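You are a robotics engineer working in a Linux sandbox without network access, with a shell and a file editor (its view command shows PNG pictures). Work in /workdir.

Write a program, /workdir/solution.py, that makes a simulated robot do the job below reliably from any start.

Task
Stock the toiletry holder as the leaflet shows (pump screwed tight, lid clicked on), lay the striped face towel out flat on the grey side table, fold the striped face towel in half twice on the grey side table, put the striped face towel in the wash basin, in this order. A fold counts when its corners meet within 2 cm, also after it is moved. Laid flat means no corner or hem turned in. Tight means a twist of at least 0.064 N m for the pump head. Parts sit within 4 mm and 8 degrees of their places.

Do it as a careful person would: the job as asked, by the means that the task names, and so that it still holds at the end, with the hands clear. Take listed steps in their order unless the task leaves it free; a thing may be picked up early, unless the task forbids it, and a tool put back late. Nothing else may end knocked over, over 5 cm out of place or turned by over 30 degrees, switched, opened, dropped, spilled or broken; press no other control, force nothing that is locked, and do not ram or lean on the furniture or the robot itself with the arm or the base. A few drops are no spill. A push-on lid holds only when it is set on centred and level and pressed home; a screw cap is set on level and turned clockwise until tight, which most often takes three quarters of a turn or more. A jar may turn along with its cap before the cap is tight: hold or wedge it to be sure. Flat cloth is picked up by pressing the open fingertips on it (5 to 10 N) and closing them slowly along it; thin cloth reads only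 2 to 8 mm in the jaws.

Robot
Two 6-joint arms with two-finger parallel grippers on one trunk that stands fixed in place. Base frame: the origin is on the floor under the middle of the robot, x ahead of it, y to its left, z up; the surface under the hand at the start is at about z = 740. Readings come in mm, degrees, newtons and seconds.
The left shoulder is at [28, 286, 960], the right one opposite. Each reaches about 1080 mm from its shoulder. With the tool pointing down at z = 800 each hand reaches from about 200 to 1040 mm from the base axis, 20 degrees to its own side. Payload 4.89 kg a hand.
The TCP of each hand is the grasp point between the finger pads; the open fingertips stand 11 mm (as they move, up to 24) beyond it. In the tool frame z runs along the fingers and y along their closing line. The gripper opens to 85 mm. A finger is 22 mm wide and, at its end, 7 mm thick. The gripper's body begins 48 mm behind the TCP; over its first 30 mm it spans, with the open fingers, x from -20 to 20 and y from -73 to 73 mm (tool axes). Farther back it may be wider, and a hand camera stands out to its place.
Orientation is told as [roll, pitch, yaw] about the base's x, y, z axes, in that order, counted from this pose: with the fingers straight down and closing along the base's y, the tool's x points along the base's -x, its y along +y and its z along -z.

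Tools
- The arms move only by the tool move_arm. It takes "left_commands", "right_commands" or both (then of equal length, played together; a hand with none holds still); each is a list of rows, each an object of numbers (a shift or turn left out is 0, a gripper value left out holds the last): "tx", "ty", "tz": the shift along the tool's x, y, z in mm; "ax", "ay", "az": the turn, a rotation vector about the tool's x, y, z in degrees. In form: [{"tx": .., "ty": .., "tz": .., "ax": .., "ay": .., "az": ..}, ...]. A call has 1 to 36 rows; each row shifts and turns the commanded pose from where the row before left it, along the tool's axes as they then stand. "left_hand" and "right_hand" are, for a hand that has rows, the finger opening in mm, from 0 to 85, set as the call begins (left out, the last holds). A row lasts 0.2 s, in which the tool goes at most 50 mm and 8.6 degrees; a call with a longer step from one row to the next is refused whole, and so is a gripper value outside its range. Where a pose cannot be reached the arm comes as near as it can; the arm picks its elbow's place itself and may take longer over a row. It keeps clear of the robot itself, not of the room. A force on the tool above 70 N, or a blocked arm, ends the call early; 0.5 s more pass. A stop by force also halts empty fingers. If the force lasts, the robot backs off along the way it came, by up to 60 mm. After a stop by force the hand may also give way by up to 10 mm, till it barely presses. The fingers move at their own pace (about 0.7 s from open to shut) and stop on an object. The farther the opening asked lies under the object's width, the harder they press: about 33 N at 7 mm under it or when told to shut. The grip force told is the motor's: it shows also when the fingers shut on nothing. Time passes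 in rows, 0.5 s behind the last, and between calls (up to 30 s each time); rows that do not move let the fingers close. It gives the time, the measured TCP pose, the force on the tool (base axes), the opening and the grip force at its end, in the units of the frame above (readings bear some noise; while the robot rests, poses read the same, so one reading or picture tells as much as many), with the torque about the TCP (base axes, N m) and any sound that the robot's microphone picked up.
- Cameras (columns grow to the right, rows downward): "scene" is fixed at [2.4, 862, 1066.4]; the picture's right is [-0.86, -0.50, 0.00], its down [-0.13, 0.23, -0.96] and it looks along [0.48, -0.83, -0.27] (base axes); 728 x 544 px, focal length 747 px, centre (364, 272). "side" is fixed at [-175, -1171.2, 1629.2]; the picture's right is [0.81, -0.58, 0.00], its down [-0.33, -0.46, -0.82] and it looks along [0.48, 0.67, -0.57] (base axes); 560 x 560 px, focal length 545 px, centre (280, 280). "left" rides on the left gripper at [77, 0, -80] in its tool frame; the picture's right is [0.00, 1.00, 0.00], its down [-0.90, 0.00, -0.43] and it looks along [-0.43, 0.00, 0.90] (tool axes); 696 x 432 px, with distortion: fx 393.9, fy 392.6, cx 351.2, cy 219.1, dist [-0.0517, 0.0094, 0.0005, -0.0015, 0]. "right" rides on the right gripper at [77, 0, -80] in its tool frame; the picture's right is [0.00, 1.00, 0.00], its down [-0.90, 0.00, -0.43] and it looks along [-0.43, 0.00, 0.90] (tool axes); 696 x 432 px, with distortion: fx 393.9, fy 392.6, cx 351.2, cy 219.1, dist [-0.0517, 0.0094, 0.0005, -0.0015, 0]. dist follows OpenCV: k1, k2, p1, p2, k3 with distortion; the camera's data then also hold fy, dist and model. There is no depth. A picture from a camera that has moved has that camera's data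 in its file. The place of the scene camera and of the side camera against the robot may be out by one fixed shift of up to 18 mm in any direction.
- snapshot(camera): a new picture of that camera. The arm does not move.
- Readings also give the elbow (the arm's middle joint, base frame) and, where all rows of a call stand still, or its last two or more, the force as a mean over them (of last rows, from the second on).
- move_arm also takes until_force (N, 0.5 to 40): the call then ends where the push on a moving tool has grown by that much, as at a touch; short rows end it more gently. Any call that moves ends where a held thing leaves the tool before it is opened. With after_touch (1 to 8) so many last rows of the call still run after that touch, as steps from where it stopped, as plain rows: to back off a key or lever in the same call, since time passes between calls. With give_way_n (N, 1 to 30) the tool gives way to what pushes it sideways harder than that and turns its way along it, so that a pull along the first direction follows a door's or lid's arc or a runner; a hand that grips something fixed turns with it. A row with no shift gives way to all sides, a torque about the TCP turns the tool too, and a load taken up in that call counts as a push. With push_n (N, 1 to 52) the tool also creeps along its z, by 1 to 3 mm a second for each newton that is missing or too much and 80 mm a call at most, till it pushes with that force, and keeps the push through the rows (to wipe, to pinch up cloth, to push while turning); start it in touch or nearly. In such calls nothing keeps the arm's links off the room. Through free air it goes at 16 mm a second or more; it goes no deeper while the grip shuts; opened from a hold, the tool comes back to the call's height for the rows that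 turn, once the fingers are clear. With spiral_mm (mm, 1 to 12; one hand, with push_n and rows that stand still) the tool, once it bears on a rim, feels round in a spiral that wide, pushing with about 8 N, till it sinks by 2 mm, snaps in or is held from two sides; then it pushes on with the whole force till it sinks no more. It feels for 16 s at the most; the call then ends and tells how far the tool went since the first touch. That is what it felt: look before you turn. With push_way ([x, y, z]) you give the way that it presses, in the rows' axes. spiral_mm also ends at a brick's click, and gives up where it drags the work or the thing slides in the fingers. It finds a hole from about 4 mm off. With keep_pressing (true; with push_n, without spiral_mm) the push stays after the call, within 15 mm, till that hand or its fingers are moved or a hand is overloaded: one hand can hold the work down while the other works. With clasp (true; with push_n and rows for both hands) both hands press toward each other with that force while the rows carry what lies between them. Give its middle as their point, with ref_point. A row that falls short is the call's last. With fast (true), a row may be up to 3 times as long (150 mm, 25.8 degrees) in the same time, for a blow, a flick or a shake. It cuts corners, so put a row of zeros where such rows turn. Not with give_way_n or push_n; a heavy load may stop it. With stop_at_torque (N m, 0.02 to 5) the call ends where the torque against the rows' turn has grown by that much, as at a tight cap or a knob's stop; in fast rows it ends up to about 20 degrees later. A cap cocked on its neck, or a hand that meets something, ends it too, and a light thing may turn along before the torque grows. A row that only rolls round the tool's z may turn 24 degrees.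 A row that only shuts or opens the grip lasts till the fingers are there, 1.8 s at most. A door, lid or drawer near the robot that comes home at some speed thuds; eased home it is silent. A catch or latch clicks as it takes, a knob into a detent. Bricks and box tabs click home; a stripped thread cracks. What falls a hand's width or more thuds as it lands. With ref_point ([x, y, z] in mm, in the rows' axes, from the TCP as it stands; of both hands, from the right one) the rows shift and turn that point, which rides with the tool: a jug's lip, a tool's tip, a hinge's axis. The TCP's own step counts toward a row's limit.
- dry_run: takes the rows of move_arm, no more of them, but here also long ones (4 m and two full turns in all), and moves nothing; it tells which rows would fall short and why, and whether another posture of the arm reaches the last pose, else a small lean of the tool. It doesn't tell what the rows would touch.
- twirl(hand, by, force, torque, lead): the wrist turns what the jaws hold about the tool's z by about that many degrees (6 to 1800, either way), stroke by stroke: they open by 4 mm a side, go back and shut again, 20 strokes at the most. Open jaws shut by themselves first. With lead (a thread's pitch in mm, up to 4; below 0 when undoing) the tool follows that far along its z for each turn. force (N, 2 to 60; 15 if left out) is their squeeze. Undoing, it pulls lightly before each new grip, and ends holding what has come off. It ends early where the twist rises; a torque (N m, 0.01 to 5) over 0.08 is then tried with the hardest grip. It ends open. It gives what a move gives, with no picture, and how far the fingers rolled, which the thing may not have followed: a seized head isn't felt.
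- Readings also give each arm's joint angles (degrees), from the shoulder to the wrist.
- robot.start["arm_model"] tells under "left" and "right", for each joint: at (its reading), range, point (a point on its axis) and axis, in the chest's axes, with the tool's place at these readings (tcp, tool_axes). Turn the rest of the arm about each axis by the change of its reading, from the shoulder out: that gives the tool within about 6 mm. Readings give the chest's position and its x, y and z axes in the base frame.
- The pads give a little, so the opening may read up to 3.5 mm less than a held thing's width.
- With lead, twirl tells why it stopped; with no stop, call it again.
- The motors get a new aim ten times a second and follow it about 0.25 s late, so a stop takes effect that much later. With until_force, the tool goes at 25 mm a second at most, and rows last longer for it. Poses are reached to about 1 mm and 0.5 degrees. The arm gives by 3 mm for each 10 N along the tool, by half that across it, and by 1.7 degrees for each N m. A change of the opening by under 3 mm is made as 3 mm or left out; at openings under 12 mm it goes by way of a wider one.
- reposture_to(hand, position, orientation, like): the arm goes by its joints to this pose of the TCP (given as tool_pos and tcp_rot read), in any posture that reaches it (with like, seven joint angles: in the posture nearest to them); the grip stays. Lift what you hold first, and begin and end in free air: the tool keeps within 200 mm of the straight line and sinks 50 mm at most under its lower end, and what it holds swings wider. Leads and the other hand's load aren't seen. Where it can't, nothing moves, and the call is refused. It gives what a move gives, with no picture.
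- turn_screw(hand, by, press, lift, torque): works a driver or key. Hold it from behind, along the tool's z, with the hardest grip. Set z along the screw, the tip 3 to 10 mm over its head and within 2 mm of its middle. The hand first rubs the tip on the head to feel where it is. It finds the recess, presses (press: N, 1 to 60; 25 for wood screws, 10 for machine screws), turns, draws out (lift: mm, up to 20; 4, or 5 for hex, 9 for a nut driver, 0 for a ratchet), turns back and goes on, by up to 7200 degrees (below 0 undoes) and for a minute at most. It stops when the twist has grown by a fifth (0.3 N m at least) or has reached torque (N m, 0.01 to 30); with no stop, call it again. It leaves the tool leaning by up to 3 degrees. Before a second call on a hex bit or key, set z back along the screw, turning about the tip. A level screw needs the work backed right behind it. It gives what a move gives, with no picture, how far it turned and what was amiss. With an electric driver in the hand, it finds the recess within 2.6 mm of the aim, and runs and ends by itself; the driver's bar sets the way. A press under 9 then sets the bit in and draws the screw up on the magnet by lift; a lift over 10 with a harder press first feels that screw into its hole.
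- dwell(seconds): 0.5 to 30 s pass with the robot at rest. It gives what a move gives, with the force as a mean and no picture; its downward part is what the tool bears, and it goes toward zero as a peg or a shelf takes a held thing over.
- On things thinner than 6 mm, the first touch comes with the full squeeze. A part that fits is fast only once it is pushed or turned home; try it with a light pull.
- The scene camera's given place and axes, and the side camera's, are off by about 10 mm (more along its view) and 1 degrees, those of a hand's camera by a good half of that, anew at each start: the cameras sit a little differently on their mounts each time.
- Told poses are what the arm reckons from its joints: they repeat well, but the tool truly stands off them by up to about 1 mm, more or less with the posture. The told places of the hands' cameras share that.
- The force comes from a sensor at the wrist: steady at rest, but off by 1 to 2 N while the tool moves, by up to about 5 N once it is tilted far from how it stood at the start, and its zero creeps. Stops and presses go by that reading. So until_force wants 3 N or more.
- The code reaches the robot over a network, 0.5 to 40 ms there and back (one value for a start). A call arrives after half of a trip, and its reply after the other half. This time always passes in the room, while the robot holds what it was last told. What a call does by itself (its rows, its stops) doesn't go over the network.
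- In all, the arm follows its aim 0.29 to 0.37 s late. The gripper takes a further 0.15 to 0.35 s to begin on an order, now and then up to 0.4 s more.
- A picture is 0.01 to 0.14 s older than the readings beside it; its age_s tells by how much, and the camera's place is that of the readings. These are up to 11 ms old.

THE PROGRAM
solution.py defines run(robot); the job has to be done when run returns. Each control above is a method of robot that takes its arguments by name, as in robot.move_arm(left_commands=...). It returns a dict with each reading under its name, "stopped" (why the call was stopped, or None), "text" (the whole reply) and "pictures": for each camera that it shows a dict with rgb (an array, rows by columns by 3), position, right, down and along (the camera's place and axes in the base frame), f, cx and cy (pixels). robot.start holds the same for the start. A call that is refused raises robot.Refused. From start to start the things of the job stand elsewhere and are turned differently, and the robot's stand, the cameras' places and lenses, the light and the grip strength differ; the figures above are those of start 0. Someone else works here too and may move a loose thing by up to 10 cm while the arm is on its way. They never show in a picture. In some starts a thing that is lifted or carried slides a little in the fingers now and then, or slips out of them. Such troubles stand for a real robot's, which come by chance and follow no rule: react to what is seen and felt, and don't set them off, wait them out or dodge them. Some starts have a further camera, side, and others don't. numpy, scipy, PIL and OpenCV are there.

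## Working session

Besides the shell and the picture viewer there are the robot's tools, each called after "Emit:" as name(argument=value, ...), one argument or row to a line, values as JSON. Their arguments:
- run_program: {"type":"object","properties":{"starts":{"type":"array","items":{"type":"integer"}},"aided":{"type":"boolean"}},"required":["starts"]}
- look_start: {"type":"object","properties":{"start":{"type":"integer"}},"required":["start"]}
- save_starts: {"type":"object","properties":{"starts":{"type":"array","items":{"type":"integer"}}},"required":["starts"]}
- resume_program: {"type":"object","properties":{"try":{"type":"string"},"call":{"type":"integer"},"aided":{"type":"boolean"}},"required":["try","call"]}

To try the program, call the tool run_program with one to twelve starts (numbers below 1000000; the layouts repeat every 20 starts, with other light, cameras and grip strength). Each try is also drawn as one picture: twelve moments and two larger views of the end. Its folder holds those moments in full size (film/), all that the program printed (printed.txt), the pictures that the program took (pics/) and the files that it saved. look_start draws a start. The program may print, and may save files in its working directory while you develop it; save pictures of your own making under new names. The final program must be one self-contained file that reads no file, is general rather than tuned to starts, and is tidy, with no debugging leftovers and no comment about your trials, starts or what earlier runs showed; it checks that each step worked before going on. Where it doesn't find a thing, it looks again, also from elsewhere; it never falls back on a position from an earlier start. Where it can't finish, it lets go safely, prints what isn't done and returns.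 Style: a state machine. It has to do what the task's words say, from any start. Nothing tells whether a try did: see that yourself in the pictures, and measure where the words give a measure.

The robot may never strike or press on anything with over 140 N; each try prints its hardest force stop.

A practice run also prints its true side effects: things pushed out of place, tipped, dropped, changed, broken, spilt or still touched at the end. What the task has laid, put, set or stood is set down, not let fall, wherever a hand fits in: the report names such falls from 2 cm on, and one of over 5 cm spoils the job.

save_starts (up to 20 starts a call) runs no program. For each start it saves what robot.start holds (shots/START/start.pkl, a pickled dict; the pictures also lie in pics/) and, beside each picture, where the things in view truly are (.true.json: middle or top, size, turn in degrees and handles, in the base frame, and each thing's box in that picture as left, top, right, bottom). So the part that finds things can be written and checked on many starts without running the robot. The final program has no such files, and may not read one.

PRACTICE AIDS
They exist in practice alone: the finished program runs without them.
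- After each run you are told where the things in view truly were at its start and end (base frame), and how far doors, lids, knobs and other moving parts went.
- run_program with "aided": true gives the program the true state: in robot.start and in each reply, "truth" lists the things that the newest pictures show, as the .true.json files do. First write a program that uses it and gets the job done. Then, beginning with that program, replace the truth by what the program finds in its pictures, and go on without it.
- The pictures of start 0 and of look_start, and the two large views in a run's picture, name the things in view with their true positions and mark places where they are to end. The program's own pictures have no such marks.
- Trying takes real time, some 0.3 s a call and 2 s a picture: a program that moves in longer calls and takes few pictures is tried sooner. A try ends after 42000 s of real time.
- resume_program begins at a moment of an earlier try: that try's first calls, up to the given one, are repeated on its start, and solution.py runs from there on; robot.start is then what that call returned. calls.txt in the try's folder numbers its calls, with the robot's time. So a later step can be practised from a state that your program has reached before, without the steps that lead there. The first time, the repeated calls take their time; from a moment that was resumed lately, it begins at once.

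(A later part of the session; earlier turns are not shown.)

Emit:
run_program(
  starts=[0,1,2,3,4,5,7,8,11,14,16,17],
  aided=true,
)

```text
start 0: the program ran to its end; ended at 242 s after 145 calls; force stops 0; side effects: wc basin was pushed out of place; picture: runs/019_start0/film.png
truly, at the start (base frame, mm): toiletry holder middle [591.0, 197.0, 763.0], turned 98.0 degrees; body wash bottle middle [424.0, 360.0, 786.0], turned 135.0 degrees; soap dish middle [434.0, 147.0, 755.0], turned -93.0 degrees; guest soap middle [347.0, 311.0, 757.0], turned -93.0 degrees; sipping beaker middle [315.0, 124.0, 781.0], turned 3.0 degrees; pump head middle [396.0, 232.0, 764.0], turned 104.0 degrees; spout lid middle [338.0, 231.0, 761.0], turned -93.0 degrees; striped face towel middle [502.0, -110.0, 763.0], its own corners [[585.0, -27.0, 743.0], [505.0, -152.0, 742.0], [535.0, -220.0, 743.0], [437.0, 30.0, 746.0]], 28% lying open; grey side table top [610.0, -120.0, 740.0], turned -90.0 degrees; basin top [445.0, -445.0, 744.0], turned -93.0 degrees; bed bath leaflet middle [828.0, -127.0, 873.0], turned -94.0 degrees; pump stand middle [438.0, 232.0, 771.0], turned -93.0 degrees; toiletry board middle [458.0, 225.0, 743.0], turned -93.0 degrees; wash basin middle [445.0, -445.0, 765.0], turned -93.0 degrees; green school t-shirt middle [778.0, 244.0, 772.0], its own corners (two of the hem, then the upper outer ends) [[699.0, 240.0, 741.0], [771.0, 248.0, 741.0], [827.0, 146.0, 741.0], [723.0, 321.0, 741.0]], the middle of its top edge [862.0, 221.0, 745.0], 20% lying open
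truly, at the end (base frame, mm): toiletry holder middle [591.0, 197.0, 763.0], turned 98.0 degrees; body wash bottle middle [424.0, 360.0, 786.0], turned 135.0 degrees; soap dish middle [434.0, 147.0, 755.0], turned -93.0 degrees; guest soap middle [347.0, 311.0, 757.0], turned -93.0 degrees; sipping beaker middle [314.0, 123.0, 781.0], turned 0.0 degrees; pump head middle [396.0, 232.0, 764.0], turned 104.0 degrees; spout lid middle [338.0, 231.0, 761.0], turned -93.0 degrees; striped face towel middle [427.0, -167.0, 747.0], its own corners [[574.0, -36.0, 743.0], [411.0, -332.0, 748.0], [497.0, -287.0, 743.0], [346.0, 65.0, 760.0]], 56% lying open; grey side table top [610.0, -120.0, 740.0], turned -90.0 degrees; basin top [443.0, -553.0, 744.0], turned -90.0 degrees; bed bath leaflet middle [828.0, -127.0, 873.0], turned -94.0 degrees; pump stand middle [438.0, 232.0, 771.0], turned -93.0 degrees; wash basin middle [443.0, -553.0, 765.0], turned -90.0 degrees; toiletry board middle [458.0, 225.0, 743.0], turned -93.0 degrees
truly, parts that move: art kit box right side turns from 90 (shut) to 0 (open) degrees: 0 at the start, 0 to 0 on the way, 0 at the end

start 1: the program ran to its end; ended at 159 s after 114 calls; force stops 0; side effects: wc basin was pushed out of place; picture: runs/019_start1/film.png
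truly, at the start (base frame, mm): toiletry holder middle [510.0, 225.0, 763.0], turned -90.0 degrees; body wash bottle middle [370.0, 323.0, 787.0], turned 42.0 degrees; soap dish middle [390.0, 145.0, 755.0], turned -90.0 degrees; guest soap middle [287.0, 339.0, 757.0], turned -54.0 degrees; sipping beaker middle [260.0, 106.0, 781.0], turned 82.0 degrees; pump head middle [415.0, 254.0, 764.0], turned 8.0 degrees; spout lid middle [290.0, 224.0, 761.0], turned -90.0 degrees; striped face towel middle [466.0, -134.0, 765.0], its own corners [[530.0, -21.0, 743.0], [462.0, -179.0, 742.0], [507.0, -246.0, 743.0], [373.0, -8.0, 746.0]], 28% lying open; grey side table top [560.0, -120.0, 740.0], turned -90.0 degrees; basin top [471.0, -450.0, 744.0], turned -84.0 degrees; green school t-shirt middle [728.0, 245.0, 772.0], its own corners (two of the hem, then the upper outer ends) [[649.0, 240.0, 741.0], [721.0, 248.0, 741.0], [777.0, 146.0, 741.0], [673.0, 322.0, 741.0]], the middle of its top edge [812.0, 222.0, 745.0], 20% lying open; wash basin middle [471.0, -450.0, 765.0], turned -84.0 degrees; bed bath leaflet middle [784.0, -130.0, 873.0], turned -87.0 degrees; spiral notebook middle [745.0, 550.0, 783.0], turned -180.0 degrees; pump stand middle [390.0, 231.0, 771.0], turned -90.0 degrees; toiletry board middle [410.0, 225.0, 743.0], turned -90.0 degrees
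truly, at the end (base frame, mm): toiletry holder middle [510.0, 225.0, 763.0], turned -90.0 degrees; body wash bottle middle [370.0, 323.0, 787.0], turned 42.0 degrees; soap dish middle [390.0, 145.0, 755.0], turned -90.0 degrees; guest soap middle [287.0, 339.0, 757.0], turned -54.0 degrees; sipping beaker middle [258.0, 96.0, 780.0], turned 84.0 degrees; pump head middle [416.0, 254.0, 764.0], turned 7.0 degrees; spout lid middle [290.0, 224.0, 761.0], turned -90.0 degrees; striped face towel middle [382.0, -218.0, 755.0], its own corners [[269.0, -176.0, 743.0], [314.0, -334.0, 755.0], [383.0, -349.0, 756.0], [385.0, -327.0, 765.0]], 32% lying open; grey side table top [560.0, -120.0, 740.0], turned -90.0 degrees; basin top [478.0, -527.0, 744.0], turned -90.0 degrees; wash basin middle [478.0, -527.0, 765.0], turned -90.0 degrees; folded green t-shirt middle [560.0, -434.0, 562.0], turned -89.0 degrees; folded green t-shirt middle [570.0, -430.0, 541.0], turned -91.0 degrees; bed bath leaflet middle [784.0, -130.0, 873.0], turned -87.0 degrees

start 2: the program ran to its end; ended at 266 s after 184 calls; force stops 0; side effects: none; picture: runs/019_start2/film.png
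truly, at the start (base frame, mm): toiletry holder middle [570.0, 323.0, 763.0], turned -95.0 degrees; body wash bottle middle [471.0, 436.0, 787.0], turned -109.0 degrees; soap dish middle [444.0, 253.0, 755.0], turned -95.0 degrees; guest soap middle [299.0, 435.0, 755.0], turned -22.0 degrees; sipping beaker middle [320.0, 240.0, 781.0], turned -166.0 degrees; pump head middle [437.0, 318.0, 765.0], turned -29.0 degrees; spout lid middle [316.0, 326.0, 761.0], turned -112.0 degrees; striped face towel middle [499.0, -30.0, 765.0], its own corners [[581.0, 46.0, 743.0], [495.0, -81.0, 742.0], [531.0, -145.0, 743.0], [419.0, 98.0, 746.0]], 28% lying open; grey side table top [610.0, -20.0, 740.0], turned -90.0 degrees; basin top [490.0, -395.0, 744.0], turned -90.0 degrees; pump stand middle [451.0, 339.0, 771.0], turned -95.0 degrees; toiletry board middle [470.0, 331.0, 743.0], turned -95.0 degrees; bed bath leaflet middle [775.0, -18.0, 873.0], turned -85.0 degrees; wash basin middle [490.0, -395.0, 765.0], turned -90.0 degrees; green school t-shirt middle [778.0, 344.0, 772.0], its own corners (two of the hem, then the upper outer ends) [[699.0, 340.0, 741.0], [771.0, 348.0, 741.0], [827.0, 246.0, 741.0], [723.0, 421.0, 741.0]], the middle of its top edge [862.0, 321.0, 745.0], 20% lying open
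truly, at the end (base frame, mm): toiletry holder middle [570.0, 323.0, 763.0], turned -95.0 degrees; body wash bottle middle [471.0, 436.0, 787.0], turned -109.0 degrees; soap dish middle [444.0, 253.0, 755.0], turned -95.0 degrees; guest soap middle [299.0, 435.0, 755.0], turned -22.0 degrees; sipping beaker middle [320.0, 240.0, 781.0], turned -166.0 degrees; pump head middle [437.0, 318.0, 765.0], turned -29.0 degrees; spout lid middle [316.0, 326.0, 761.0], turned -112.0 degrees; striped face towel middle [470.0, -440.0, 757.0], its own corners [[376.0, -372.0, 756.0], [371.0, -382.0, 754.0], [359.0, -391.0, 747.0], [382.0, -367.0, 759.0]], 27% lying open; grey side table top [610.0, -20.0, 740.0], turned -90.0 degrees; basin top [490.0, -434.0, 744.0], turned -90.0 degrees; wash basin middle [490.0, -434.0, 765.0], turned -90.0 degrees; pump stand middle [451.0, 339.0, 771.0], turned -95.0 degrees; toiletry board middle [470.0, 331.0, 743.0], turned -95.0 degrees; folded green t-shirt middle [620.0, -331.0, 541.0], turned -91.0 degrees

start 3: the program ran to its end; ended at 226 s after 161 calls; force stops 0; side effects: wc basin was pushed out of place; picture: runs/019_start3/film.png
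truly, at the start (base frame, mm): toiletry holder middle [656.0, 205.0, 761.0], turned -93.0 degrees; body wash bottle middle [495.0, 388.0, 787.0], turned -75.0 degrees; soap dish middle [512.0, 211.0, 755.0], turned 76.0 degrees; guest soap middle [357.0, 162.0, 757.0], turned -19.0 degrees; sipping beaker middle [623.0, 374.0, 781.0], turned -122.0 degrees; pump head middle [520.0, 305.0, 758.0], turned -162.0 degrees; spout lid middle [354.0, 286.0, 761.0], turned 141.0 degrees; striped face towel middle [568.0, -63.0, 765.0], its own corners [[642.0, 39.0, 743.0], [569.0, -107.0, 742.0], [618.0, -165.0, 746.0], [507.0, 82.0, 746.0]], 28% lying open; grey side table top [660.0, -70.0, 740.0], turned -90.0 degrees; basin top [511.0, -422.0, 744.0], turned -89.0 degrees; bed bath leaflet middle [861.0, -42.0, 873.0], turned -93.0 degrees; pump stand middle [488.0, 289.0, 771.0], turned -91.0 degrees; toiletry board middle [508.0, 283.0, 743.0], turned -91.0 degrees; green school t-shirt middle [828.0, 295.0, 772.0], its own corners (two of the hem, then the upper outer ends) [[749.0, 290.0, 741.0], [821.0, 298.0, 741.0], [877.0, 196.0, 741.0], [773.0, 372.0, 741.0]], the middle of its top edge [912.0, 272.0, 745.0], 20% lying open; wash basin middle [511.0, -422.0, 765.0], turned -89.0 degrees
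truly, at the end (base frame, mm): toiletry holder middle [656.0, 205.0, 761.0], turned -93.0 degrees; body wash bottle middle [495.0, 388.0, 787.0], turned -75.0 degrees; soap dish middle [512.0, 211.0, 755.0], turned 76.0 degrees; guest soap middle [357.0, 162.0, 757.0], turned -19.0 degrees; sipping beaker middle [623.0, 374.0, 781.0], turned -122.0 degrees; pump head middle [520.0, 305.0, 758.0], turned -162.0 degrees; spout lid middle [354.0, 286.0, 761.0], turned 141.0 degrees; striped face towel middle [496.0, -512.0, 759.0], its own corners [[407.0, -448.0, 760.0], [410.0, -451.0, 755.0], [391.0, -448.0, 747.0], [414.0, -446.0, 768.0]], 27% lying open; grey side table top [660.0, -70.0, 740.0], turned -90.0 degrees; basin top [512.0, -510.0, 744.0], turned -90.0 degrees; wash basin middle [512.0, -510.0, 765.0], turned -90.0 degrees; pump stand middle [488.0, 289.0, 771.0], turned -91.0 degrees; toiletry board middle [508.0, 283.0, 743.0], turned -91.0 degrees; folded green t-shirt middle [660.0, -384.0, 562.0], turned -89.0 degrees; folded green t-shirt middle [670.0, -380.0, 541.0], turned -91.0 degrees
truly, parts that move: art kit box lid turns from 90 (shut) to 0 (open) degrees: 0 at the start, 0 to 0 on the way, 0 at the end; art kit box back wall turns from 90 (shut) to 0 (open) degrees: -0 at the start, -0 to -0 on the way, -0 at the end

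start 4: the program ran to its end; ended at 164 s after 117 calls; force stops 0; side effects: wc basin was pushed out of place; picture: runs/019_start4/film.png
truly, at the start (base frame, mm): toiletry holder middle [652.0, 243.0, 763.0], turned 85.0 degrees; body wash bottle middle [565.0, 426.0, 783.0], turned 87.0 degrees; soap dish middle [540.0, 195.0, 755.0], turned -90.0 degrees; guest soap middle [461.0, 386.0, 757.0], turned 12.0 degrees; sipping beaker middle [438.0, 190.0, 781.0], turned -90.0 degrees; pump head middle [517.0, 294.0, 764.0], turned -123.0 degrees; spout lid middle [421.0, 293.0, 761.0], turned 155.0 degrees; striped face towel middle [600.0, -91.0, 764.0], its own corners [[670.0, 15.0, 743.0], [599.0, -142.0, 742.0], [642.0, -201.0, 743.0], [509.0, 37.0, 746.0]], 28% lying open; grey side table top [710.0, -70.0, 740.0], turned -90.0 degrees; basin top [639.0, -430.0, 744.0], turned -85.0 degrees; green school t-shirt middle [878.0, 294.0, 772.0], its own corners (two of the hem, then the upper outer ends) [[799.0, 290.0, 741.0], [871.0, 298.0, 741.0], [927.0, 196.0, 741.0], [823.0, 371.0, 741.0]], the middle of its top edge [962.0, 271.0, 745.0], 20% lying open; pump stand middle [540.0, 281.0, 771.0], turned -90.0 degrees; toiletry board middle [560.0, 275.0, 743.0], turned -90.0 degrees; spiral notebook middle [895.0, 600.0, 783.0], turned -180.0 degrees; bed bath leaflet middle [909.0, -73.0, 873.0], turned -88.0 degrees; wash basin middle [639.0, -430.0, 765.0], turned -85.0 degrees
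truly, at the end (base frame, mm): toiletry holder middle [652.0, 243.0, 763.0], turned 85.0 degrees; body wash bottle middle [565.0, 426.0, 783.0], turned 87.0 degrees; soap dish middle [540.0, 195.0, 755.0], turned -90.0 degrees; guest soap middle [461.0, 386.0, 757.0], turned 12.0 degrees; sipping beaker middle [438.0, 190.0, 781.0], turned -90.0 degrees; pump head middle [517.0, 294.0, 764.0], turned -123.0 degrees; spout lid middle [421.0, 293.0, 761.0], turned 155.0 degrees; striped face towel middle [516.0, -226.0, 752.0], its own corners [[442.0, -328.0, 755.0], [449.0, -305.0, 743.0], [452.0, -314.0, 747.0], [448.0, -334.0, 744.0]], 27% lying open; grey side table top [710.0, -70.0, 740.0], turned -90.0 degrees; basin top [644.0, -502.0, 744.0], turned -90.0 degrees; pump stand middle [540.0, 281.0, 771.0], turned -90.0 degrees; wash basin middle [644.0, -502.0, 765.0], turned -90.0 degrees; toiletry board middle [560.0, 275.0, 743.0], turned -90.0 degrees
stow the towel is not where it was

start 5: the program ran to its end; ended at 219 s after 159 calls; force stops 0; side effects: wc basin was pushed out of place; picture: runs/019_start5/film.png
truly, at the start (base frame, mm): toiletry holder middle [614.0, 356.0, 763.0], turned 101.0 degrees; body wash bottle middle [505.0, 463.0, 787.0], turned -63.0 degrees; soap dish middle [490.0, 295.0, 755.0], turned -90.0 degrees; guest soap middle [426.0, 485.0, 757.0], turned 171.0 degrees; sipping beaker middle [388.0, 290.0, 781.0], turned -90.0 degrees; pump head middle [484.0, 381.0, 785.0], turned -90.0 degrees; spout lid middle [402.0, 372.0, 761.0], turned -90.0 degrees; striped face towel middle [544.0, 32.0, 765.0], its own corners [[618.0, 129.0, 743.0], [541.0, -15.0, 742.0], [577.0, -83.0, 743.0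], [463.0, 169.0, 746.0]], 28% lying open; grey side table top [660.0, 30.0, 740.0], turned -90.0 degrees; basin top [512.0, -315.0, 744.0], turned -79.0 degrees; pump stand middle [490.0, 381.0, 771.0], turned -90.0 degrees; toiletry board middle [510.0, 375.0, 743.0], turned -90.0 degrees; wash basin middle [512.0, -315.0, 765.0], turned -79.0 degrees; bed bath leaflet middle [890.0, 25.0, 873.0], turned -92.0 degrees; green school t-shirt middle [828.0, 394.0, 772.0], its own corners (two of the hem, then the upper outer ends) [[749.0, 390.0, 741.0], [821.0, 398.0, 741.0], [877.0, 296.0, 741.0], [773.0, 471.0, 741.0]], the middle of its top edge [912.0, 371.0, 745.0], 20% lying open
truly, at the end (base frame, mm): toiletry holder middle [614.0, 356.0, 763.0], turned 101.0 degrees; body wash bottle middle [505.0, 463.0, 787.0], turned -63.0 degrees; soap dish middle [490.0, 295.0, 755.0], turned -90.0 degrees; guest soap middle [426.0, 485.0, 757.0], turned 171.0 degrees; sipping beaker middle [388.0, 290.0, 781.0], turned -90.0 degrees; pump head middle [484.0, 381.0, 785.0], turned -90.0 degrees; spout lid middle [402.0, 372.0, 761.0], turned -90.0 degrees; striped face towel middle [496.0, -374.0, 759.0], its own corners [[412.0, -316.0, 765.0], [390.0, -337.0, 747.0], [379.0, -333.0, 752.0], [404.0, -319.0, 757.0]], 25% lying open; grey side table top [660.0, 30.0, 740.0], turned -90.0 degrees; basin top [521.0, -395.0, 744.0], turned -86.0 degrees; wash basin middle [521.0, -395.0, 765.0], turned -86.0 degrees; pump stand middle [490.0, 381.0, 771.0], turned -90.0 degrees; toiletry board middle [510.0, 375.0, 743.0], turned -90.0 degrees; folded green t-shirt middle [660.0, -285.0, 562.0], turned -89.0 degrees; folded green t-shirt middle [670.0, -281.0, 541.0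], turned -91.0 degrees

start 7: the program ran to its end; ended at 229 s after 156 calls; force stops 0; side effects: wc basin was pushed out of place; picture: runs/019_start7/film.png
truly, at the start (base frame, mm): toiletry holder middle [603.0, 314.0, 762.0], turned 83.0 degrees; body wash bottle middle [478.0, 372.0, 787.0], turned -170.0 degrees; soap dish middle [490.0, 195.0, 755.0], turned -90.0 degrees; guest soap middle [378.0, 392.0, 757.0], turned -84.0 degrees; sipping beaker middle [337.0, 178.0, 779.0], turned 29.0 degrees; pump head middle [464.0, 285.0, 765.0], turned 145.0 degrees; spout lid middle [402.0, 275.0, 761.0], turned -176.0 degrees; striped face towel middle [532.0, -88.0, 765.0], its own corners [[589.0, 22.0, 743.0], [528.0, -136.0, 742.0], [576.0, -199.0, 743.0], [443.0, 38.0, 746.0]], 28% lying open; grey side table top [660.0, -70.0, 740.0], turned -90.0 degrees; basin top [563.0, -417.0, 744.0], turned -95.0 degrees; green school t-shirt middle [828.0, 294.0, 772.0], its own corners (two of the hem, then the upper outer ends) [[749.0, 290.0, 741.0], [821.0, 298.0, 741.0], [877.0, 196.0, 741.0], [773.0, 371.0, 741.0]], the middle of its top edge [912.0, 271.0, 745.0], 20% lying open; pump stand middle [490.0, 281.0, 771.0], turned -90.0 degrees; toiletry board middle [510.0, 275.0, 743.0], turned -90.0 degrees; spiral notebook middle [845.0, 600.0, 783.0], turned -180.0 degrees; wash basin middle [563.0, -417.0, 765.0], turned -95.0 degrees; bed bath leaflet middle [879.0, -57.0, 873.0], turned -89.0 degrees
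truly, at the end (base frame, mm): toiletry holder middle [603.0, 314.0, 762.0], turned 83.0 degrees; body wash bottle middle [478.0, 372.0, 787.0], turned -170.0 degrees; soap dish middle [490.0, 195.0, 755.0], turned -90.0 degrees; guest soap middle [378.0, 392.0, 757.0], turned -84.0 degrees; sipping beaker middle [337.0, 178.0, 779.0], turned 29.0 degrees; pump head middle [464.0, 285.0, 765.0], turned 145.0 degrees; spout lid middle [402.0, 275.0, 761.0], turned -176.0 degrees; striped face towel middle [534.0, -457.0, 759.0], its own corners [[440.0, -403.0, 765.0], [432.0, -412.0, 751.0], [428.0, -421.0, 753.0], [426.0, -409.0, 757.0]], 25% lying open; grey side table top [660.0, -70.0, 740.0], turned -90.0 degrees; basin top [557.0, -479.0, 744.0], turned -90.0 degrees; wash basin middle [557.0, -479.0, 765.0], turned -90.0 degrees; pump stand middle [490.0, 281.0, 771.0], turned -90.0 degrees; toiletry board middle [510.0, 275.0, 743.0], turned -90.0 degrees; folded green t-shirt middle [660.0, -385.0, 562.0], turned -89.0 degrees; folded green t-shirt middle [670.0, -381.0, 541.0], turned -91.0 degrees; pile board middle [760.0, -380.0, 528.0], turned -90.0 degrees

start 8: the program ran to its end; ended at 260 s after 184 calls; force stops 0; side effects: wc basin was pushed out of place; picture: runs/019_start8/film.png
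truly, at the start (base frame, mm): toiletry holder middle [613.0, 282.0, 763.0], turned -88.0 degrees; body wash bottle middle [517.0, 375.0, 787.0], turned 35.0 degrees; soap dish middle [495.0, 198.0, 755.0], turned -88.0 degrees; guest soap middle [401.0, 383.0, 757.0], turned 13.0 degrees; sipping beaker middle [396.0, 145.0, 779.0], turned 19.0 degrees; pump head middle [526.0, 290.0, 758.0], turned 113.0 degrees; spout lid middle [393.0, 274.0, 761.0], turned -88.0 degrees; striped face towel middle [541.0, -73.0, 765.0], its own corners [[612.0, 32.0, 743.0], [535.0, -119.0, 742.0], [580.0, -183.0, 743.0], [452.0, 58.0, 746.0]], 27% lying open; grey side table top [660.0, -70.0, 740.0], turned -90.0 degrees; basin top [525.0, -393.0, 744.0], turned -80.0 degrees; pump stand middle [493.0, 284.0, 771.0], turned -88.0 degrees; toiletry board middle [513.0, 279.0, 743.0], turned -88.0 degrees; wash basin middle [525.0, -393.0, 765.0], turned -80.0 degrees; bed bath leaflet middle [889.0, -51.0, 873.0], turned -90.0 degrees
truly, at the end (base frame, mm): toiletry holder middle [613.0, 282.0, 763.0], turned -88.0 degrees; body wash bottle middle [517.0, 375.0, 787.0], turned 35.0 degrees; soap dish middle [495.0, 198.0, 755.0], turned -88.0 degrees; guest soap middle [401.0, 383.0, 757.0], turned 13.0 degrees; sipping beaker middle [396.0, 145.0, 779.0], turned 19.0 degrees; pump head middle [526.0, 290.0, 758.0], turned 113.0 degrees; spout lid middle [393.0, 274.0, 761.0], turned -88.0 degrees; striped face towel middle [524.0, -515.0, 758.0], its own corners [[417.0, -465.0, 764.0], [424.0, -466.0, 757.0], [430.0, -452.0, 747.0], [422.0, -465.0, 772.0]], 26% lying open; grey side table top [660.0, -70.0, 740.0], turned -90.0 degrees; basin top [538.0, -514.0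, 744.0], turned -89.0 degrees; wash basin middle [538.0, -514.0, 765.0], turned -89.0 degrees; pump stand middle [493.0, 284.0, 771.0], turned -88.0 degrees; toiletry board middle [513.0, 279.0, 743.0], turned -88.0 degrees

start 11: the program ran to its end; ended at 244 s after 164 calls; force stops 0; side effects: wc basin was pushed out of place; picture: runs/019_start11/film.png
truly, at the start (base frame, mm): toiletry holder middle [539.0, 253.0, 762.0], turned 76.0 degrees; body wash bottle middle [426.0, 420.0, 787.0], turned 72.0 degrees; soap dish middle [386.0, 249.0, 755.0], turned -92.0 degrees; guest soap middle [266.0, 419.0, 757.0], turned 142.0 degrees; sipping beaker middle [534.0, 433.0, 781.0], turned 37.0 degrees; pump head middle [417.0, 313.0, 758.0], turned -48.0 degrees; spout lid middle [318.0, 324.0, 761.0], turned 167.0 degrees; striped face towel middle [466.0, -34.0, 765.0], its own corners [[530.0, 79.0, 743.0], [462.0, -80.0, 742.0], [507.0, -146.0, 743.0], [373.0, 92.0, 746.0]], 28% lying open; grey side table top [560.0, -20.0, 740.0], turned -90.0 degrees; basin top [405.0, -347.0, 744.0], turned -91.0 degrees; bed bath leaflet middle [773.0, -10.0, 873.0], turned -93.0 degrees; pump stand middle [388.0, 335.0, 771.0], turned -92.0 degrees; toiletry board middle [408.0, 328.0, 743.0], turned -92.0 degrees; wash basin middle [405.0, -347.0, 765.0], turned -91.0 degrees; green school t-shirt middle [728.0, 344.0, 772.0], its own corners (two of the hem, then the upper outer ends) [[649.0, 340.0, 741.0], [721.0, 348.0, 741.0], [777.0, 246.0, 741.0], [673.0, 421.0, 741.0]], the middle of its top edge [812.0, 321.0, 745.0], 20% lying open
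truly, at the end (base frame, mm): toiletry holder middle [539.0, 253.0, 762.0], turned 76.0 degrees; body wash bottle middle [426.0, 420.0, 787.0], turned 72.0 degrees; soap dish middle [386.0, 249.0, 755.0], turned -92.0 degrees; guest soap middle [266.0, 419.0, 757.0], turned 142.0 degrees; sipping beaker middle [534.0, 433.0, 781.0], turned 37.0 degrees; pump head middle [417.0, 313.0, 758.0], turned -48.0 degrees; spout lid middle [318.0, 324.0, 761.0], turned 167.0 degrees; striped face towel middle [381.0, -169.0, 754.0], its own corners [[380.0, -281.0, 756.0], [404.0, -305.0, 756.0], [311.0, -301.0, 746.0], [289.0, -82.0, 743.0]], 34% lying open; grey side table top [560.0, -20.0, 740.0], turned -90.0 degrees; basin top [403.0, -459.0, 744.0], turned -90.0 degrees; wash basin middle [403.0, -459.0, 765.0], turned -90.0 degrees; folded green t-shirt middle [560.0, -335.0, 562.0], turned -89.0 degrees; folded green t-shirt middle [570.0, -331.0, 541.0], turned -91.0 degrees; pile board middle [660.0, -330.0, 528.0], turned -90.0 degrees
spread the towel is not where it was
spread the towel is not where it was

start 14: the program ran to its end; ended at 166 s after 117 calls; force stops 0; side effects: wc basin was pushed out of place; picture: runs/019_start14/film.png
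truly, at the start (base frame, mm): toiletry holder middle [683.0, 307.0, 762.0], turned 74.0 degrees; body wash bottle middle [575.0, 476.0, 787.0], turned 5.0 degrees; soap dish middle [523.0, 303.0, 755.0], turned 11.0 degrees; guest soap middle [458.0, 478.0, 757.0], turned -93.0 degrees; sipping beaker middle [417.0, 265.0, 781.0], turned -90.0 degrees; pump head middle [564.0, 443.0, 767.0], turned 73.0 degrees; spout lid middle [416.0, 384.0, 761.0], turned 121.0 degrees; striped face towel middle [595.0, 9.0, 765.0], its own corners [[658.0, 120.0, 743.0], [591.0, -39.0, 742.0], [633.0, -103.0, 743.0], [502.0, 137.0, 746.0]], 28% lying open; grey side table top [710.0, 30.0, 740.0], turned -90.0 degrees; basin top [571.0, -324.0, 744.0], turned -93.0 degrees; pump stand middle [540.0, 381.0, 771.0], turned -90.0 degrees; bed bath leaflet middle [919.0, 28.0, 873.0], turned -89.0 degrees; wash basin middle [571.0, -324.0, 765.0], turned -93.0 degrees; toiletry board middle [560.0, 375.0, 743.0], turned -90.0 degrees
truly, at the end (base frame, mm): toiletry holder middle [683.0, 307.0, 762.0], turned 74.0 degrees; body wash bottle middle [575.0, 476.0, 787.0], turned 5.0 degrees; soap dish middle [523.0, 303.0, 755.0], turned 11.0 degrees; guest soap middle [458.0, 478.0, 757.0], turned -93.0 degrees; sipping beaker middle [417.0, 265.0, 781.0], turned -90.0 degrees; pump head middle [564.0, 443.0, 767.0], turned 73.0 degrees; spout lid middle [416.0, 384.0, 761.0], turned 121.0 degrees; striped face towel middle [519.0, -154.0, 753.0], its own corners [[451.0, -259.0, 752.0], [455.0, -249.0, 748.0], [453.0, -241.0, 743.0], [449.0, -253.0, 758.0]], 27% lying open; grey side table top [710.0, 30.0, 740.0], turned -90.0 degrees; basin top [568.0, -413.0, 744.0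], turned -90.0 degrees; wash basin middle [568.0, -413.0, 765.0], turned -90.0 degrees; pump stand middle [540.0, 381.0, 771.0], turned -90.0 degrees; toiletry board middle [560.0, 375.0, 743.0], turned -90.0 degrees; folded green t-shirt middle [710.0, -285.0, 562.0], turned -89.0 degrees; folded green t-shirt middle [720.0, -281.0, 541.0], turned -91.0 degrees
stow the towel is not where it was

start 16: the program ran to its end; ended at 208 s after 148 calls; force stops 0; side effects: wc basin was pushed out of place; picture: runs/019_start16/film.png
truly, at the start (base frame, mm): toiletry holder middle [590.0, 376.0, 763.0], turned -108.0 degrees; body wash bottle middle [420.0, 485.0, 787.0], turned 127.0 degrees; soap dish middle [440.0, 295.0, 755.0], turned -90.0 degrees; guest soap middle [308.0, 462.0, 757.0], turned -118.0 degrees; sipping beaker middle [313.0, 243.0, 779.0], turned -72.0 degrees; pump head middle [428.0, 357.0, 763.0], turned -32.0 degrees; spout lid middle [340.0, 374.0, 761.0], turned -90.0 degrees; striped face towel middle [483.0, 27.0, 764.0], its own corners [[543.0, 140.0, 743.0], [479.0, -20.0, 742.0], [521.0, -87.0, 743.0], [397.0, 157.0, 746.0]], 29% lying open; grey side table top [610.0, 30.0, 740.0], turned -90.0 degrees; basin top [587.0, -338.0, 744.0], turned -91.0 degrees; pump stand middle [440.0, 381.0, 771.0], turned -90.0 degrees; toiletry board middle [460.0, 375.0, 743.0], turned -90.0 degrees; green school t-shirt middle [778.0, 394.0, 772.0], its own corners (two of the hem, then the upper outer ends) [[699.0, 390.0, 741.0], [771.0, 398.0, 741.0], [827.0, 296.0, 741.0], [723.0, 471.0, 741.0]], the middle of its top edge [862.0, 371.0, 745.0], 20% lying open; bed bath leaflet middle [741.0, 19.0, 873.0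], turned -89.0 degrees; wash basin middle [587.0, -338.0, 765.0], turned -91.0 degrees; spiral notebook middle [795.0, 700.0, 783.0], turned -180.0 degrees
truly, at the end (base frame, mm): toiletry holder middle [590.0, 376.0, 763.0], turned -108.0 degrees; body wash bottle middle [420.0, 485.0, 787.0], turned 127.0 degrees; soap dish middle [440.0, 295.0, 755.0], turned -90.0 degrees; guest soap middle [308.0, 462.0, 757.0], turned -118.0 degrees; sipping beaker middle [313.0, 243.0, 779.0], turned -72.0 degrees; pump head middle [428.0, 357.0, 763.0], turned -32.0 degrees; spout lid middle [340.0, 374.0, 761.0], turned -90.0 degrees; striped face towel middle [361.0, -133.0, 753.0], its own corners [[294.0, -232.0, 759.0], [292.0, -217.0, 751.0], [300.0, -227.0, 749.0], [298.0, -242.0, 751.0]], 27% lying open; grey side table top [610.0, 30.0, 740.0], turned -90.0 degrees; basin top [586.0, -413.0, 744.0], turned -90.0 degrees; pump stand middle [440.0, 381.0, 771.0], turned -90.0 degrees; toiletry board middle [460.0, 375.0, 743.0], turned -90.0 degrees; wash basin middle [586.0, -413.0, 765.0], turned -90.0 degrees; bed bath leaflet middle [741.0, 19.0, 873.0], turned -89.0 degrees
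spread a corner was missed
stow the towel is not where it was

start 17: the program ran to its end; ended at 169 s after 117 calls; force stops 0; side effects: wc basin was pushed out of place; picture: runs/019_start17/film.png
truly, at the start (base frame, mm): toiletry holder middle [660.0, 325.0, 763.0], turned -90.0 degrees; body wash bottle middle [529.0, 428.0, 787.0], turned -156.0 degrees; soap dish middle [531.0, 262.0, 755.0], turned 92.0 degrees; guest soap middle [424.0, 410.0, 757.0], turned 147.0 degrees; sipping beaker middle [403.0, 223.0, 781.0], turned 80.0 degrees; pump head middle [534.0, 331.0, 785.0], turned -90.0 degrees; spout lid middle [422.0, 323.0, 761.0], turned -107.0 degrees; striped face towel middle [615.0, -49.0, 765.0], its own corners [[678.0, 63.0, 743.0], [612.0, -96.0, 742.0], [653.0, -161.0, 743.0], [522.0, 79.0, 746.0]], 28% lying open; grey side table top [710.0, -20.0, 740.0], turned -90.0 degrees; basin top [601.0, -377.0, 744.0], turned -94.0 degrees; pump stand middle [540.0, 331.0, 771.0], turned -90.0 degrees; toiletry board middle [560.0, 325.0, 743.0], turned -90.0 degrees; wash basin middle [601.0, -377.0, 765.0], turned -94.0 degrees; bed bath leaflet middle [850.0, -9.0, 873.0], turned -88.0 degrees; green school t-shirt middle [878.0, 344.0, 772.0], its own corners (two of the hem, then the upper outer ends) [[799.0, 340.0, 741.0], [871.0, 348.0, 741.0], [927.0, 246.0, 741.0], [823.0, 421.0, 741.0]], the middle of its top edge [962.0, 321.0, 745.0], 20% lying open
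truly, at the end (base frame, mm): toiletry holder middle [660.0, 325.0, 763.0], turned -90.0 degrees; body wash bottle middle [529.0, 428.0, 787.0], turned -156.0 degrees; soap dish middle [531.0, 262.0, 755.0], turned 92.0 degrees; guest soap middle [424.0, 410.0, 757.0], turned 147.0 degrees; sipping beaker middle [403.0, 223.0, 781.0], turned 80.0 degrees; pump head middle [534.0, 331.0, 785.0], turned -90.0 degrees; spout lid middle [422.0, 323.0, 761.0], turned -107.0 degrees; striped face towel middle [466.0, -133.0, 752.0], its own corners [[395.0, -219.0, 764.0], [399.0, -234.0, 747.0], [399.0, -233.0, 752.0], [397.0, -231.0, 758.0]], 27% lying open; grey side table top [710.0, -20.0, 740.0], turned -90.0 degrees; basin top [596.0, -431.0, 744.0], turned -90.0 degrees; pump stand middle [540.0, 331.0, 771.0], turned -90.0 degrees; toiletry board middle [560.0, 325.0, 743.0], turned -90.0 degrees; wash basin middle [596.0, -431.0, 765.0], turned -90.0 degrees; bed bath leaflet middle [850.0, -9.0, 873.0], turned -88.0 degrees
stow the towel is not where it was
```

```bash
cd /workdir; for s in 0 1 2 3 4 5 7 8 11 14 16 17; do echo "--- $s"; grep -h ">>\|trial\|pinched\|!!\|chosen\|towel True 1[01]....\." runs/019_start$s/notes.txt | grep -v before | sed -e 's/towel True \([0-9]*\).*\]\]/U \1/' -e 's/pinched \[(\([0-9.]*\), \[[^]]*, \([-0-9.]*\)\])\(, (\([0-9.]*\).*\)\?.*/w \1 \4 dz \2;/' -e "s/chosen.*} /ch/" | tr '\n' ' ' | sed -e 's/  */ /g' -e 's/\(spread [0-9]*\)/\1\n/g'; done
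```

```text
--- 0
 ch['right'] w 2.9 4.3 dz -0.8; >> lay (624,33,3) (551,-370,13) (328,-372,4) (347,32,10) spread 502
 U 108393 43.6 ch[] w 2.3 2.9 dz -1.0; >> lay (343,12,5) (350,-367,11) (483,-347,3) (616,27,3) spread 475
 ch[] w 2.3 4.3 dz -0.6; >> lay (312,45,4) (503,-297,7) (340,-380,3) (555,-83,3) spread 426
 ch['left'] w 2.3 dz 4.1; >> trail (324,47,3) (504,-296,8) (340,-380,3) (563,-82,3) spread 427
 ch['left'] w 3.6 dz 2.8; >> trail (467,-65,3) (532,-271,3) (496,-183,3) (371,36,7) spread 347
 ch['right'] w 4.3 7.2 dz 0.2; >> lay (574,-36,3) (411,-332,8) (497,-287,3) (346,65,20) spread 402
 --- 1
 ch['right'] w 2.4 2.8 dz -0.8; >> lay (576,43,3) (508,-367,4) (241,-309,4) (299,51,10) spread 486
 U 105887 32.2 ch[] w 2.4 3.2 dz -0.7; >> lay (297,64,5) (299,-341,15) (571,-354,3) (571,63,3) spread 500
 U 115248 7.0 U 115418 7.2 w 4.0 4.0 dz 4.6; >> fold_long (315,64,5) (318,-345,15) (386,-357,14) (382,59,16) spread 427
 w 12.0 dz 10.4; >> fold_short (269,-176,3) (314,-334,15) (383,-349,16) (385,-327,25) spread 207
 --- 2
 ch['right'] w 3.0 3.7 dz -1.3; >> lay (593,180,4) (598,-237,4) (329,-245,9) (317,164,8) spread 500
 U 114461 8.7 ch[] w 3.0 3.7 dz -1.9; >> lay (312,159,4) (308,-234,16) (525,-255,3) (557,150,5) spread 466
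 U 103378 29.2 ch[] w 3.3 4.8 dz -1.5; >> lay (574,143,6) (534,-270,3) (263,-245,5) (304,158,15) spread 497
 U 113867 7.4 U 113919 7.4 w 4.4 4.4 dz 3.6; >> fold_long (314,153,19) (284,-242,25) (281,-250,5) (320,159,15) spread 411
 w 8.1 dz 3.8; >> fold_short (270,-236,15) (276,-235,9) (281,-243,4) (274,-230,20) spread 15
 == trial ((50, 18, 12), 60) 134 w 9.2 dz 6.0; >> after (337,-221,14) (346,-223,10) (355,-222,3) (333,-211,18) spread 25
 w 14.1 dz 4.7; >> stow (376,-372,16) (371,-382,14) (359,-391,7) (382,-367,19) spread 33
 --- 3
 ch['right'] w 2.7 2.7 dz -0.8; >> lay (672,42,3) (597,-367,7) (367,-316,22) (395,52,10) spread 470
 ch[] w 2.7 2.7 dz -0.4; >> lay (667,56,3) (654,-357,7) (382,-347,8) (393,59,12) spread 494
 U 115690 6.0 U 115670 6.1 w 4.3 4.3 dz 4.6; >> fold_long (404,54,16) (400,-356,17) (400,-350,5) (409,61,9) spread 417
 w 7.6 dz 4.6; >> fold_short (388,-340,13) (399,-341,8) (401,-334,3) (392,-332,20) spread 14
 == trial ((60, 22, 20), 60) 111 w 15.7 dz 1.1; >> after (426,-318,18) (439,-321,9) (434,-336,3) (424,-308,29) spread 30
 w 12.7 dz 1.5; >> stow (407,-448,20) (410,-451,15) (391,-448,7) (414,-446,28) spread 23
 --- 4
 ch['right'] w 2.9 3.1 dz 0.0; >> lay (725,70,3) (659,-341,4) (458,-308,40) (449,75,11) spread 466
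 U 103298 29.9 ch[] w 2.9 3.6 dz -0.1; >> lay (442,91,5) (440,-314,16) (711,-328,3) (715,88,3) spread 498
 U 116396 6.9 U 116443 6.9 w 4.7 4.4 dz 5.3; >> fold_long (458,90,5) (451,-317,14) (453,-328,20) (459,83,16) spread 418
 w 14.0 dz 6.9; >> fold_short (442,-328,15) (449,-305,3) (452,-314,7) (448,-334,3) spread 29
 == trial ((60, 22, 10), 35) 111 !! the towel is not where it was --- 5
 ch['right'] w 2.8 3.2 dz -0.6; >> lay (678,181,3) (606,-228,4) (340,-154,3) (402,186,10) spread 476
 U 103634 37.9 ch[] w 2.5 3.2 dz -1.1; >> lay (398,198,5) (395,-206,16) (663,-219,3) (671,198,3) spread 494
 U 113871 6.3 U 114206 5.6 w 4.0 4.0 dz 4.0; >> fold_long (415,201,5) (406,-205,17) (409,-219,24) (415,189,15) spread 420
 w 10.5 dz 7.3; >> fold_short (402,-183,22) (400,-193,7) (403,-202,11) (403,-191,16) spread 19
 == trial ('mid', 85, 0) 114 w 17.2 dz 19.0; >> after (429,-187,12) (457,-201,3) (447,-208,9) (435,-197,5) spread 31
 w 15.5 dz 10.5; >> stow (412,-316,25) (390,-337,7) (379,-333,12) (404,-319,17) spread 37
 --- 7
 ch['right'] w 2.4 2.8 dz -0.4; >> lay (673,90,3) (594,-318,4) (420,-294,32) (396,91,9) spread 460
 ch[] w 2.4 3.5 dz -0.8; >> lay (392,110,5) (393,-293,16) (662,-309,3) (667,108,3) spread 498
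 U 114588 7.7 U 114686 8.1 w 4.5 4.5 dz 4.7; >> fold_long (407,111,5) (403,-297,12) (404,-307,19) (409,105,17) spread 418
 w 10.1 dz 9.4; >> fold_short (398,-293,22) (402,-289,4) (403,-297,10) (401,-308,13) spread 19
 == trial ('mid', 70, 30) 111 w 16.8 dz 14.5; >> after (424,-295,9) (461,-292,3) (438,-299,3) (429,-309,3) spread 37
 w 16.8 dz 15.8; >> stow (440,-403,25) (432,-412,11) (428,-421,13) (426,-409,17) spread 22
 --- 8
 ch['right'] w 2.8 3.2 dz -0.4; >> lay (652,77,3) (573,-320,3) (466,-300,9) (420,63,37) spread 420
 ch[] w 2.4 4.8 dz -0.7; >> lay (391,53,5) (439,-326,18) (526,-329,3) (667,47,5) spread 437
 ch[] w 3.2 3.2 dz -0.8; >> lay (656,65,3) (626,-351,3) (358,-322,3) (389,80,15) spread 492
 U 115063 8.4 U 115034 8.4 w 4.3 4.3 dz 5.1; >> fold_long (401,83,15) (376,-329,21) (370,-327,3) (403,85,9) spread 415
 w 9.2 dz 8.8; >> fold_short (367,-317,15) (370,-317,10) (369,-314,3) (368,-309,21) spread 8
 == trial ((60, 22, 0), 60) 134 w 8.8 dz 16.7; >> after (418,-297,3) (391,-261,19) (386,-258,3) (419,-291,11) spread 50
 w 9.9 dz 7.9; >> stow (417,-465,24) (424,-466,17) (430,-452,7) (422,-465,31) spread 18
 --- 11
 ch['right'] w 2.3 3.6 dz -0.7; >> lay (579,86,3) (464,-273,3) (250,-294,3) (302,99,10) spread 503
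 U 109066 40.2 ch['right'] !! the towel is not where it was U 109003 40.1 ch['left', 'right'] w 5.2 8.5 dz 3.5; >> lay (356,103,31) (333,-266,10) (517,-332,3) (550,83,3) spread 464
 ch['right'] !! the towel is not where it was ch['right'] w 4.8 4.0 dz 0.7; >> lay (302,111,19) (342,-254,8) (544,-298,3) (503,116,3) spread 475
 ch[] w 3.2 2.3 dz -1.5; >> lay (564,114,5) (569,-303,3) (295,-303,6) (292,103,13) spread 496
 U 115185 6.4 U 115255 6.6 w 4.4 4.0 dz 4.3; >> fold_long (381,105,17) (407,-311,16) (314,-307,6) (310,102,12) spread 424
 w 5.6 dz 5.5; >> fold_short (380,-281,16) (404,-305,16) (311,-301,6) (289,-82,3) spread 251
 --- 14
 ch['right'] w 2.4 2.8 dz -0.7; >> lay (726,135,3) (650,-274,3) (448,-247,17) (449,148,9) spread 472
 U 103853 36.9 ch[] w 2.8 2.8 dz -0.4; >> lay (718,156,3) (710,-258,3) (437,-252,8) (442,156,11) spread 495
 U 116524 6.9 U 116646 6.4 w 4.0 4.0 dz 4.7; >> fold_long (456,148,14) (456,-262,18) (451,-253,5) (456,157,11) spread 419
 w 7.6 dz 3.4; >> fold_short (451,-259,12) (455,-249,8) (453,-241,3) (449,-253,18) spread 18
 == trial ((46, 14, 20), 50) 111 !! the towel is not where it was --- 16
 ch['right'] w 2.8 3.5 dz -0.3; >> lay (559,178,3) (531,-238,3) (317,-225,34) (282,165,10) spread 474
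 U 107064 26.1 ch[] w 0.0 3.5 dz -0.2; !! a corner was missed U 114167 11.0 ch['right'] w 2.8 4.9 dz -0.3; >> lay (556,177,3) (537,-238,3) (278,-228,4) (282,180,12) spread 491
 U 115077 9.6 ch[] w 2.8 3.5 dz -0.7; >> lay (281,175,5) (279,-229,16) (546,-242,3) (556,175,3) spread 494
 U 116034 8.7 U 116014 8.8 w 4.9 4.5 dz 5.0; >> fold_long (301,178,5) (295,-232,14) (303,-244,12) (302,169,15) spread 422
 w 14.3 dz 5.5; >> fold_short (294,-232,19) (292,-217,11) (300,-227,9) (298,-242,11) spread 26
 == trial ((60, 22, 10), 60) 142 !! the towel is not where it was --- 17
 ch['right'] w 2.9 4.0 dz -0.4; >> lay (668,141,3) (595,-269,4) (439,-241,31) (391,148,11) spread 464
 ch[] w 2.3 3.2 dz -0.7; >> lay (388,159,5) (389,-245,16) (657,-256,7) (662,160,3) spread 495
 U 114921 6.0 U 114975 5.8 w 4.3 4.3 dz 4.8; >> fold_long (406,162,5) (402,-248,13) (403,-249,20) (406,159,15) spread 411
 w 10.1 dz 5.4; >> fold_short (395,-219,24) (399,-234,7) (399,-233,12) (397,-231,18) spread 16
 == trial ('mid', 85, 40) 111 !! the towel is not where it was 
```

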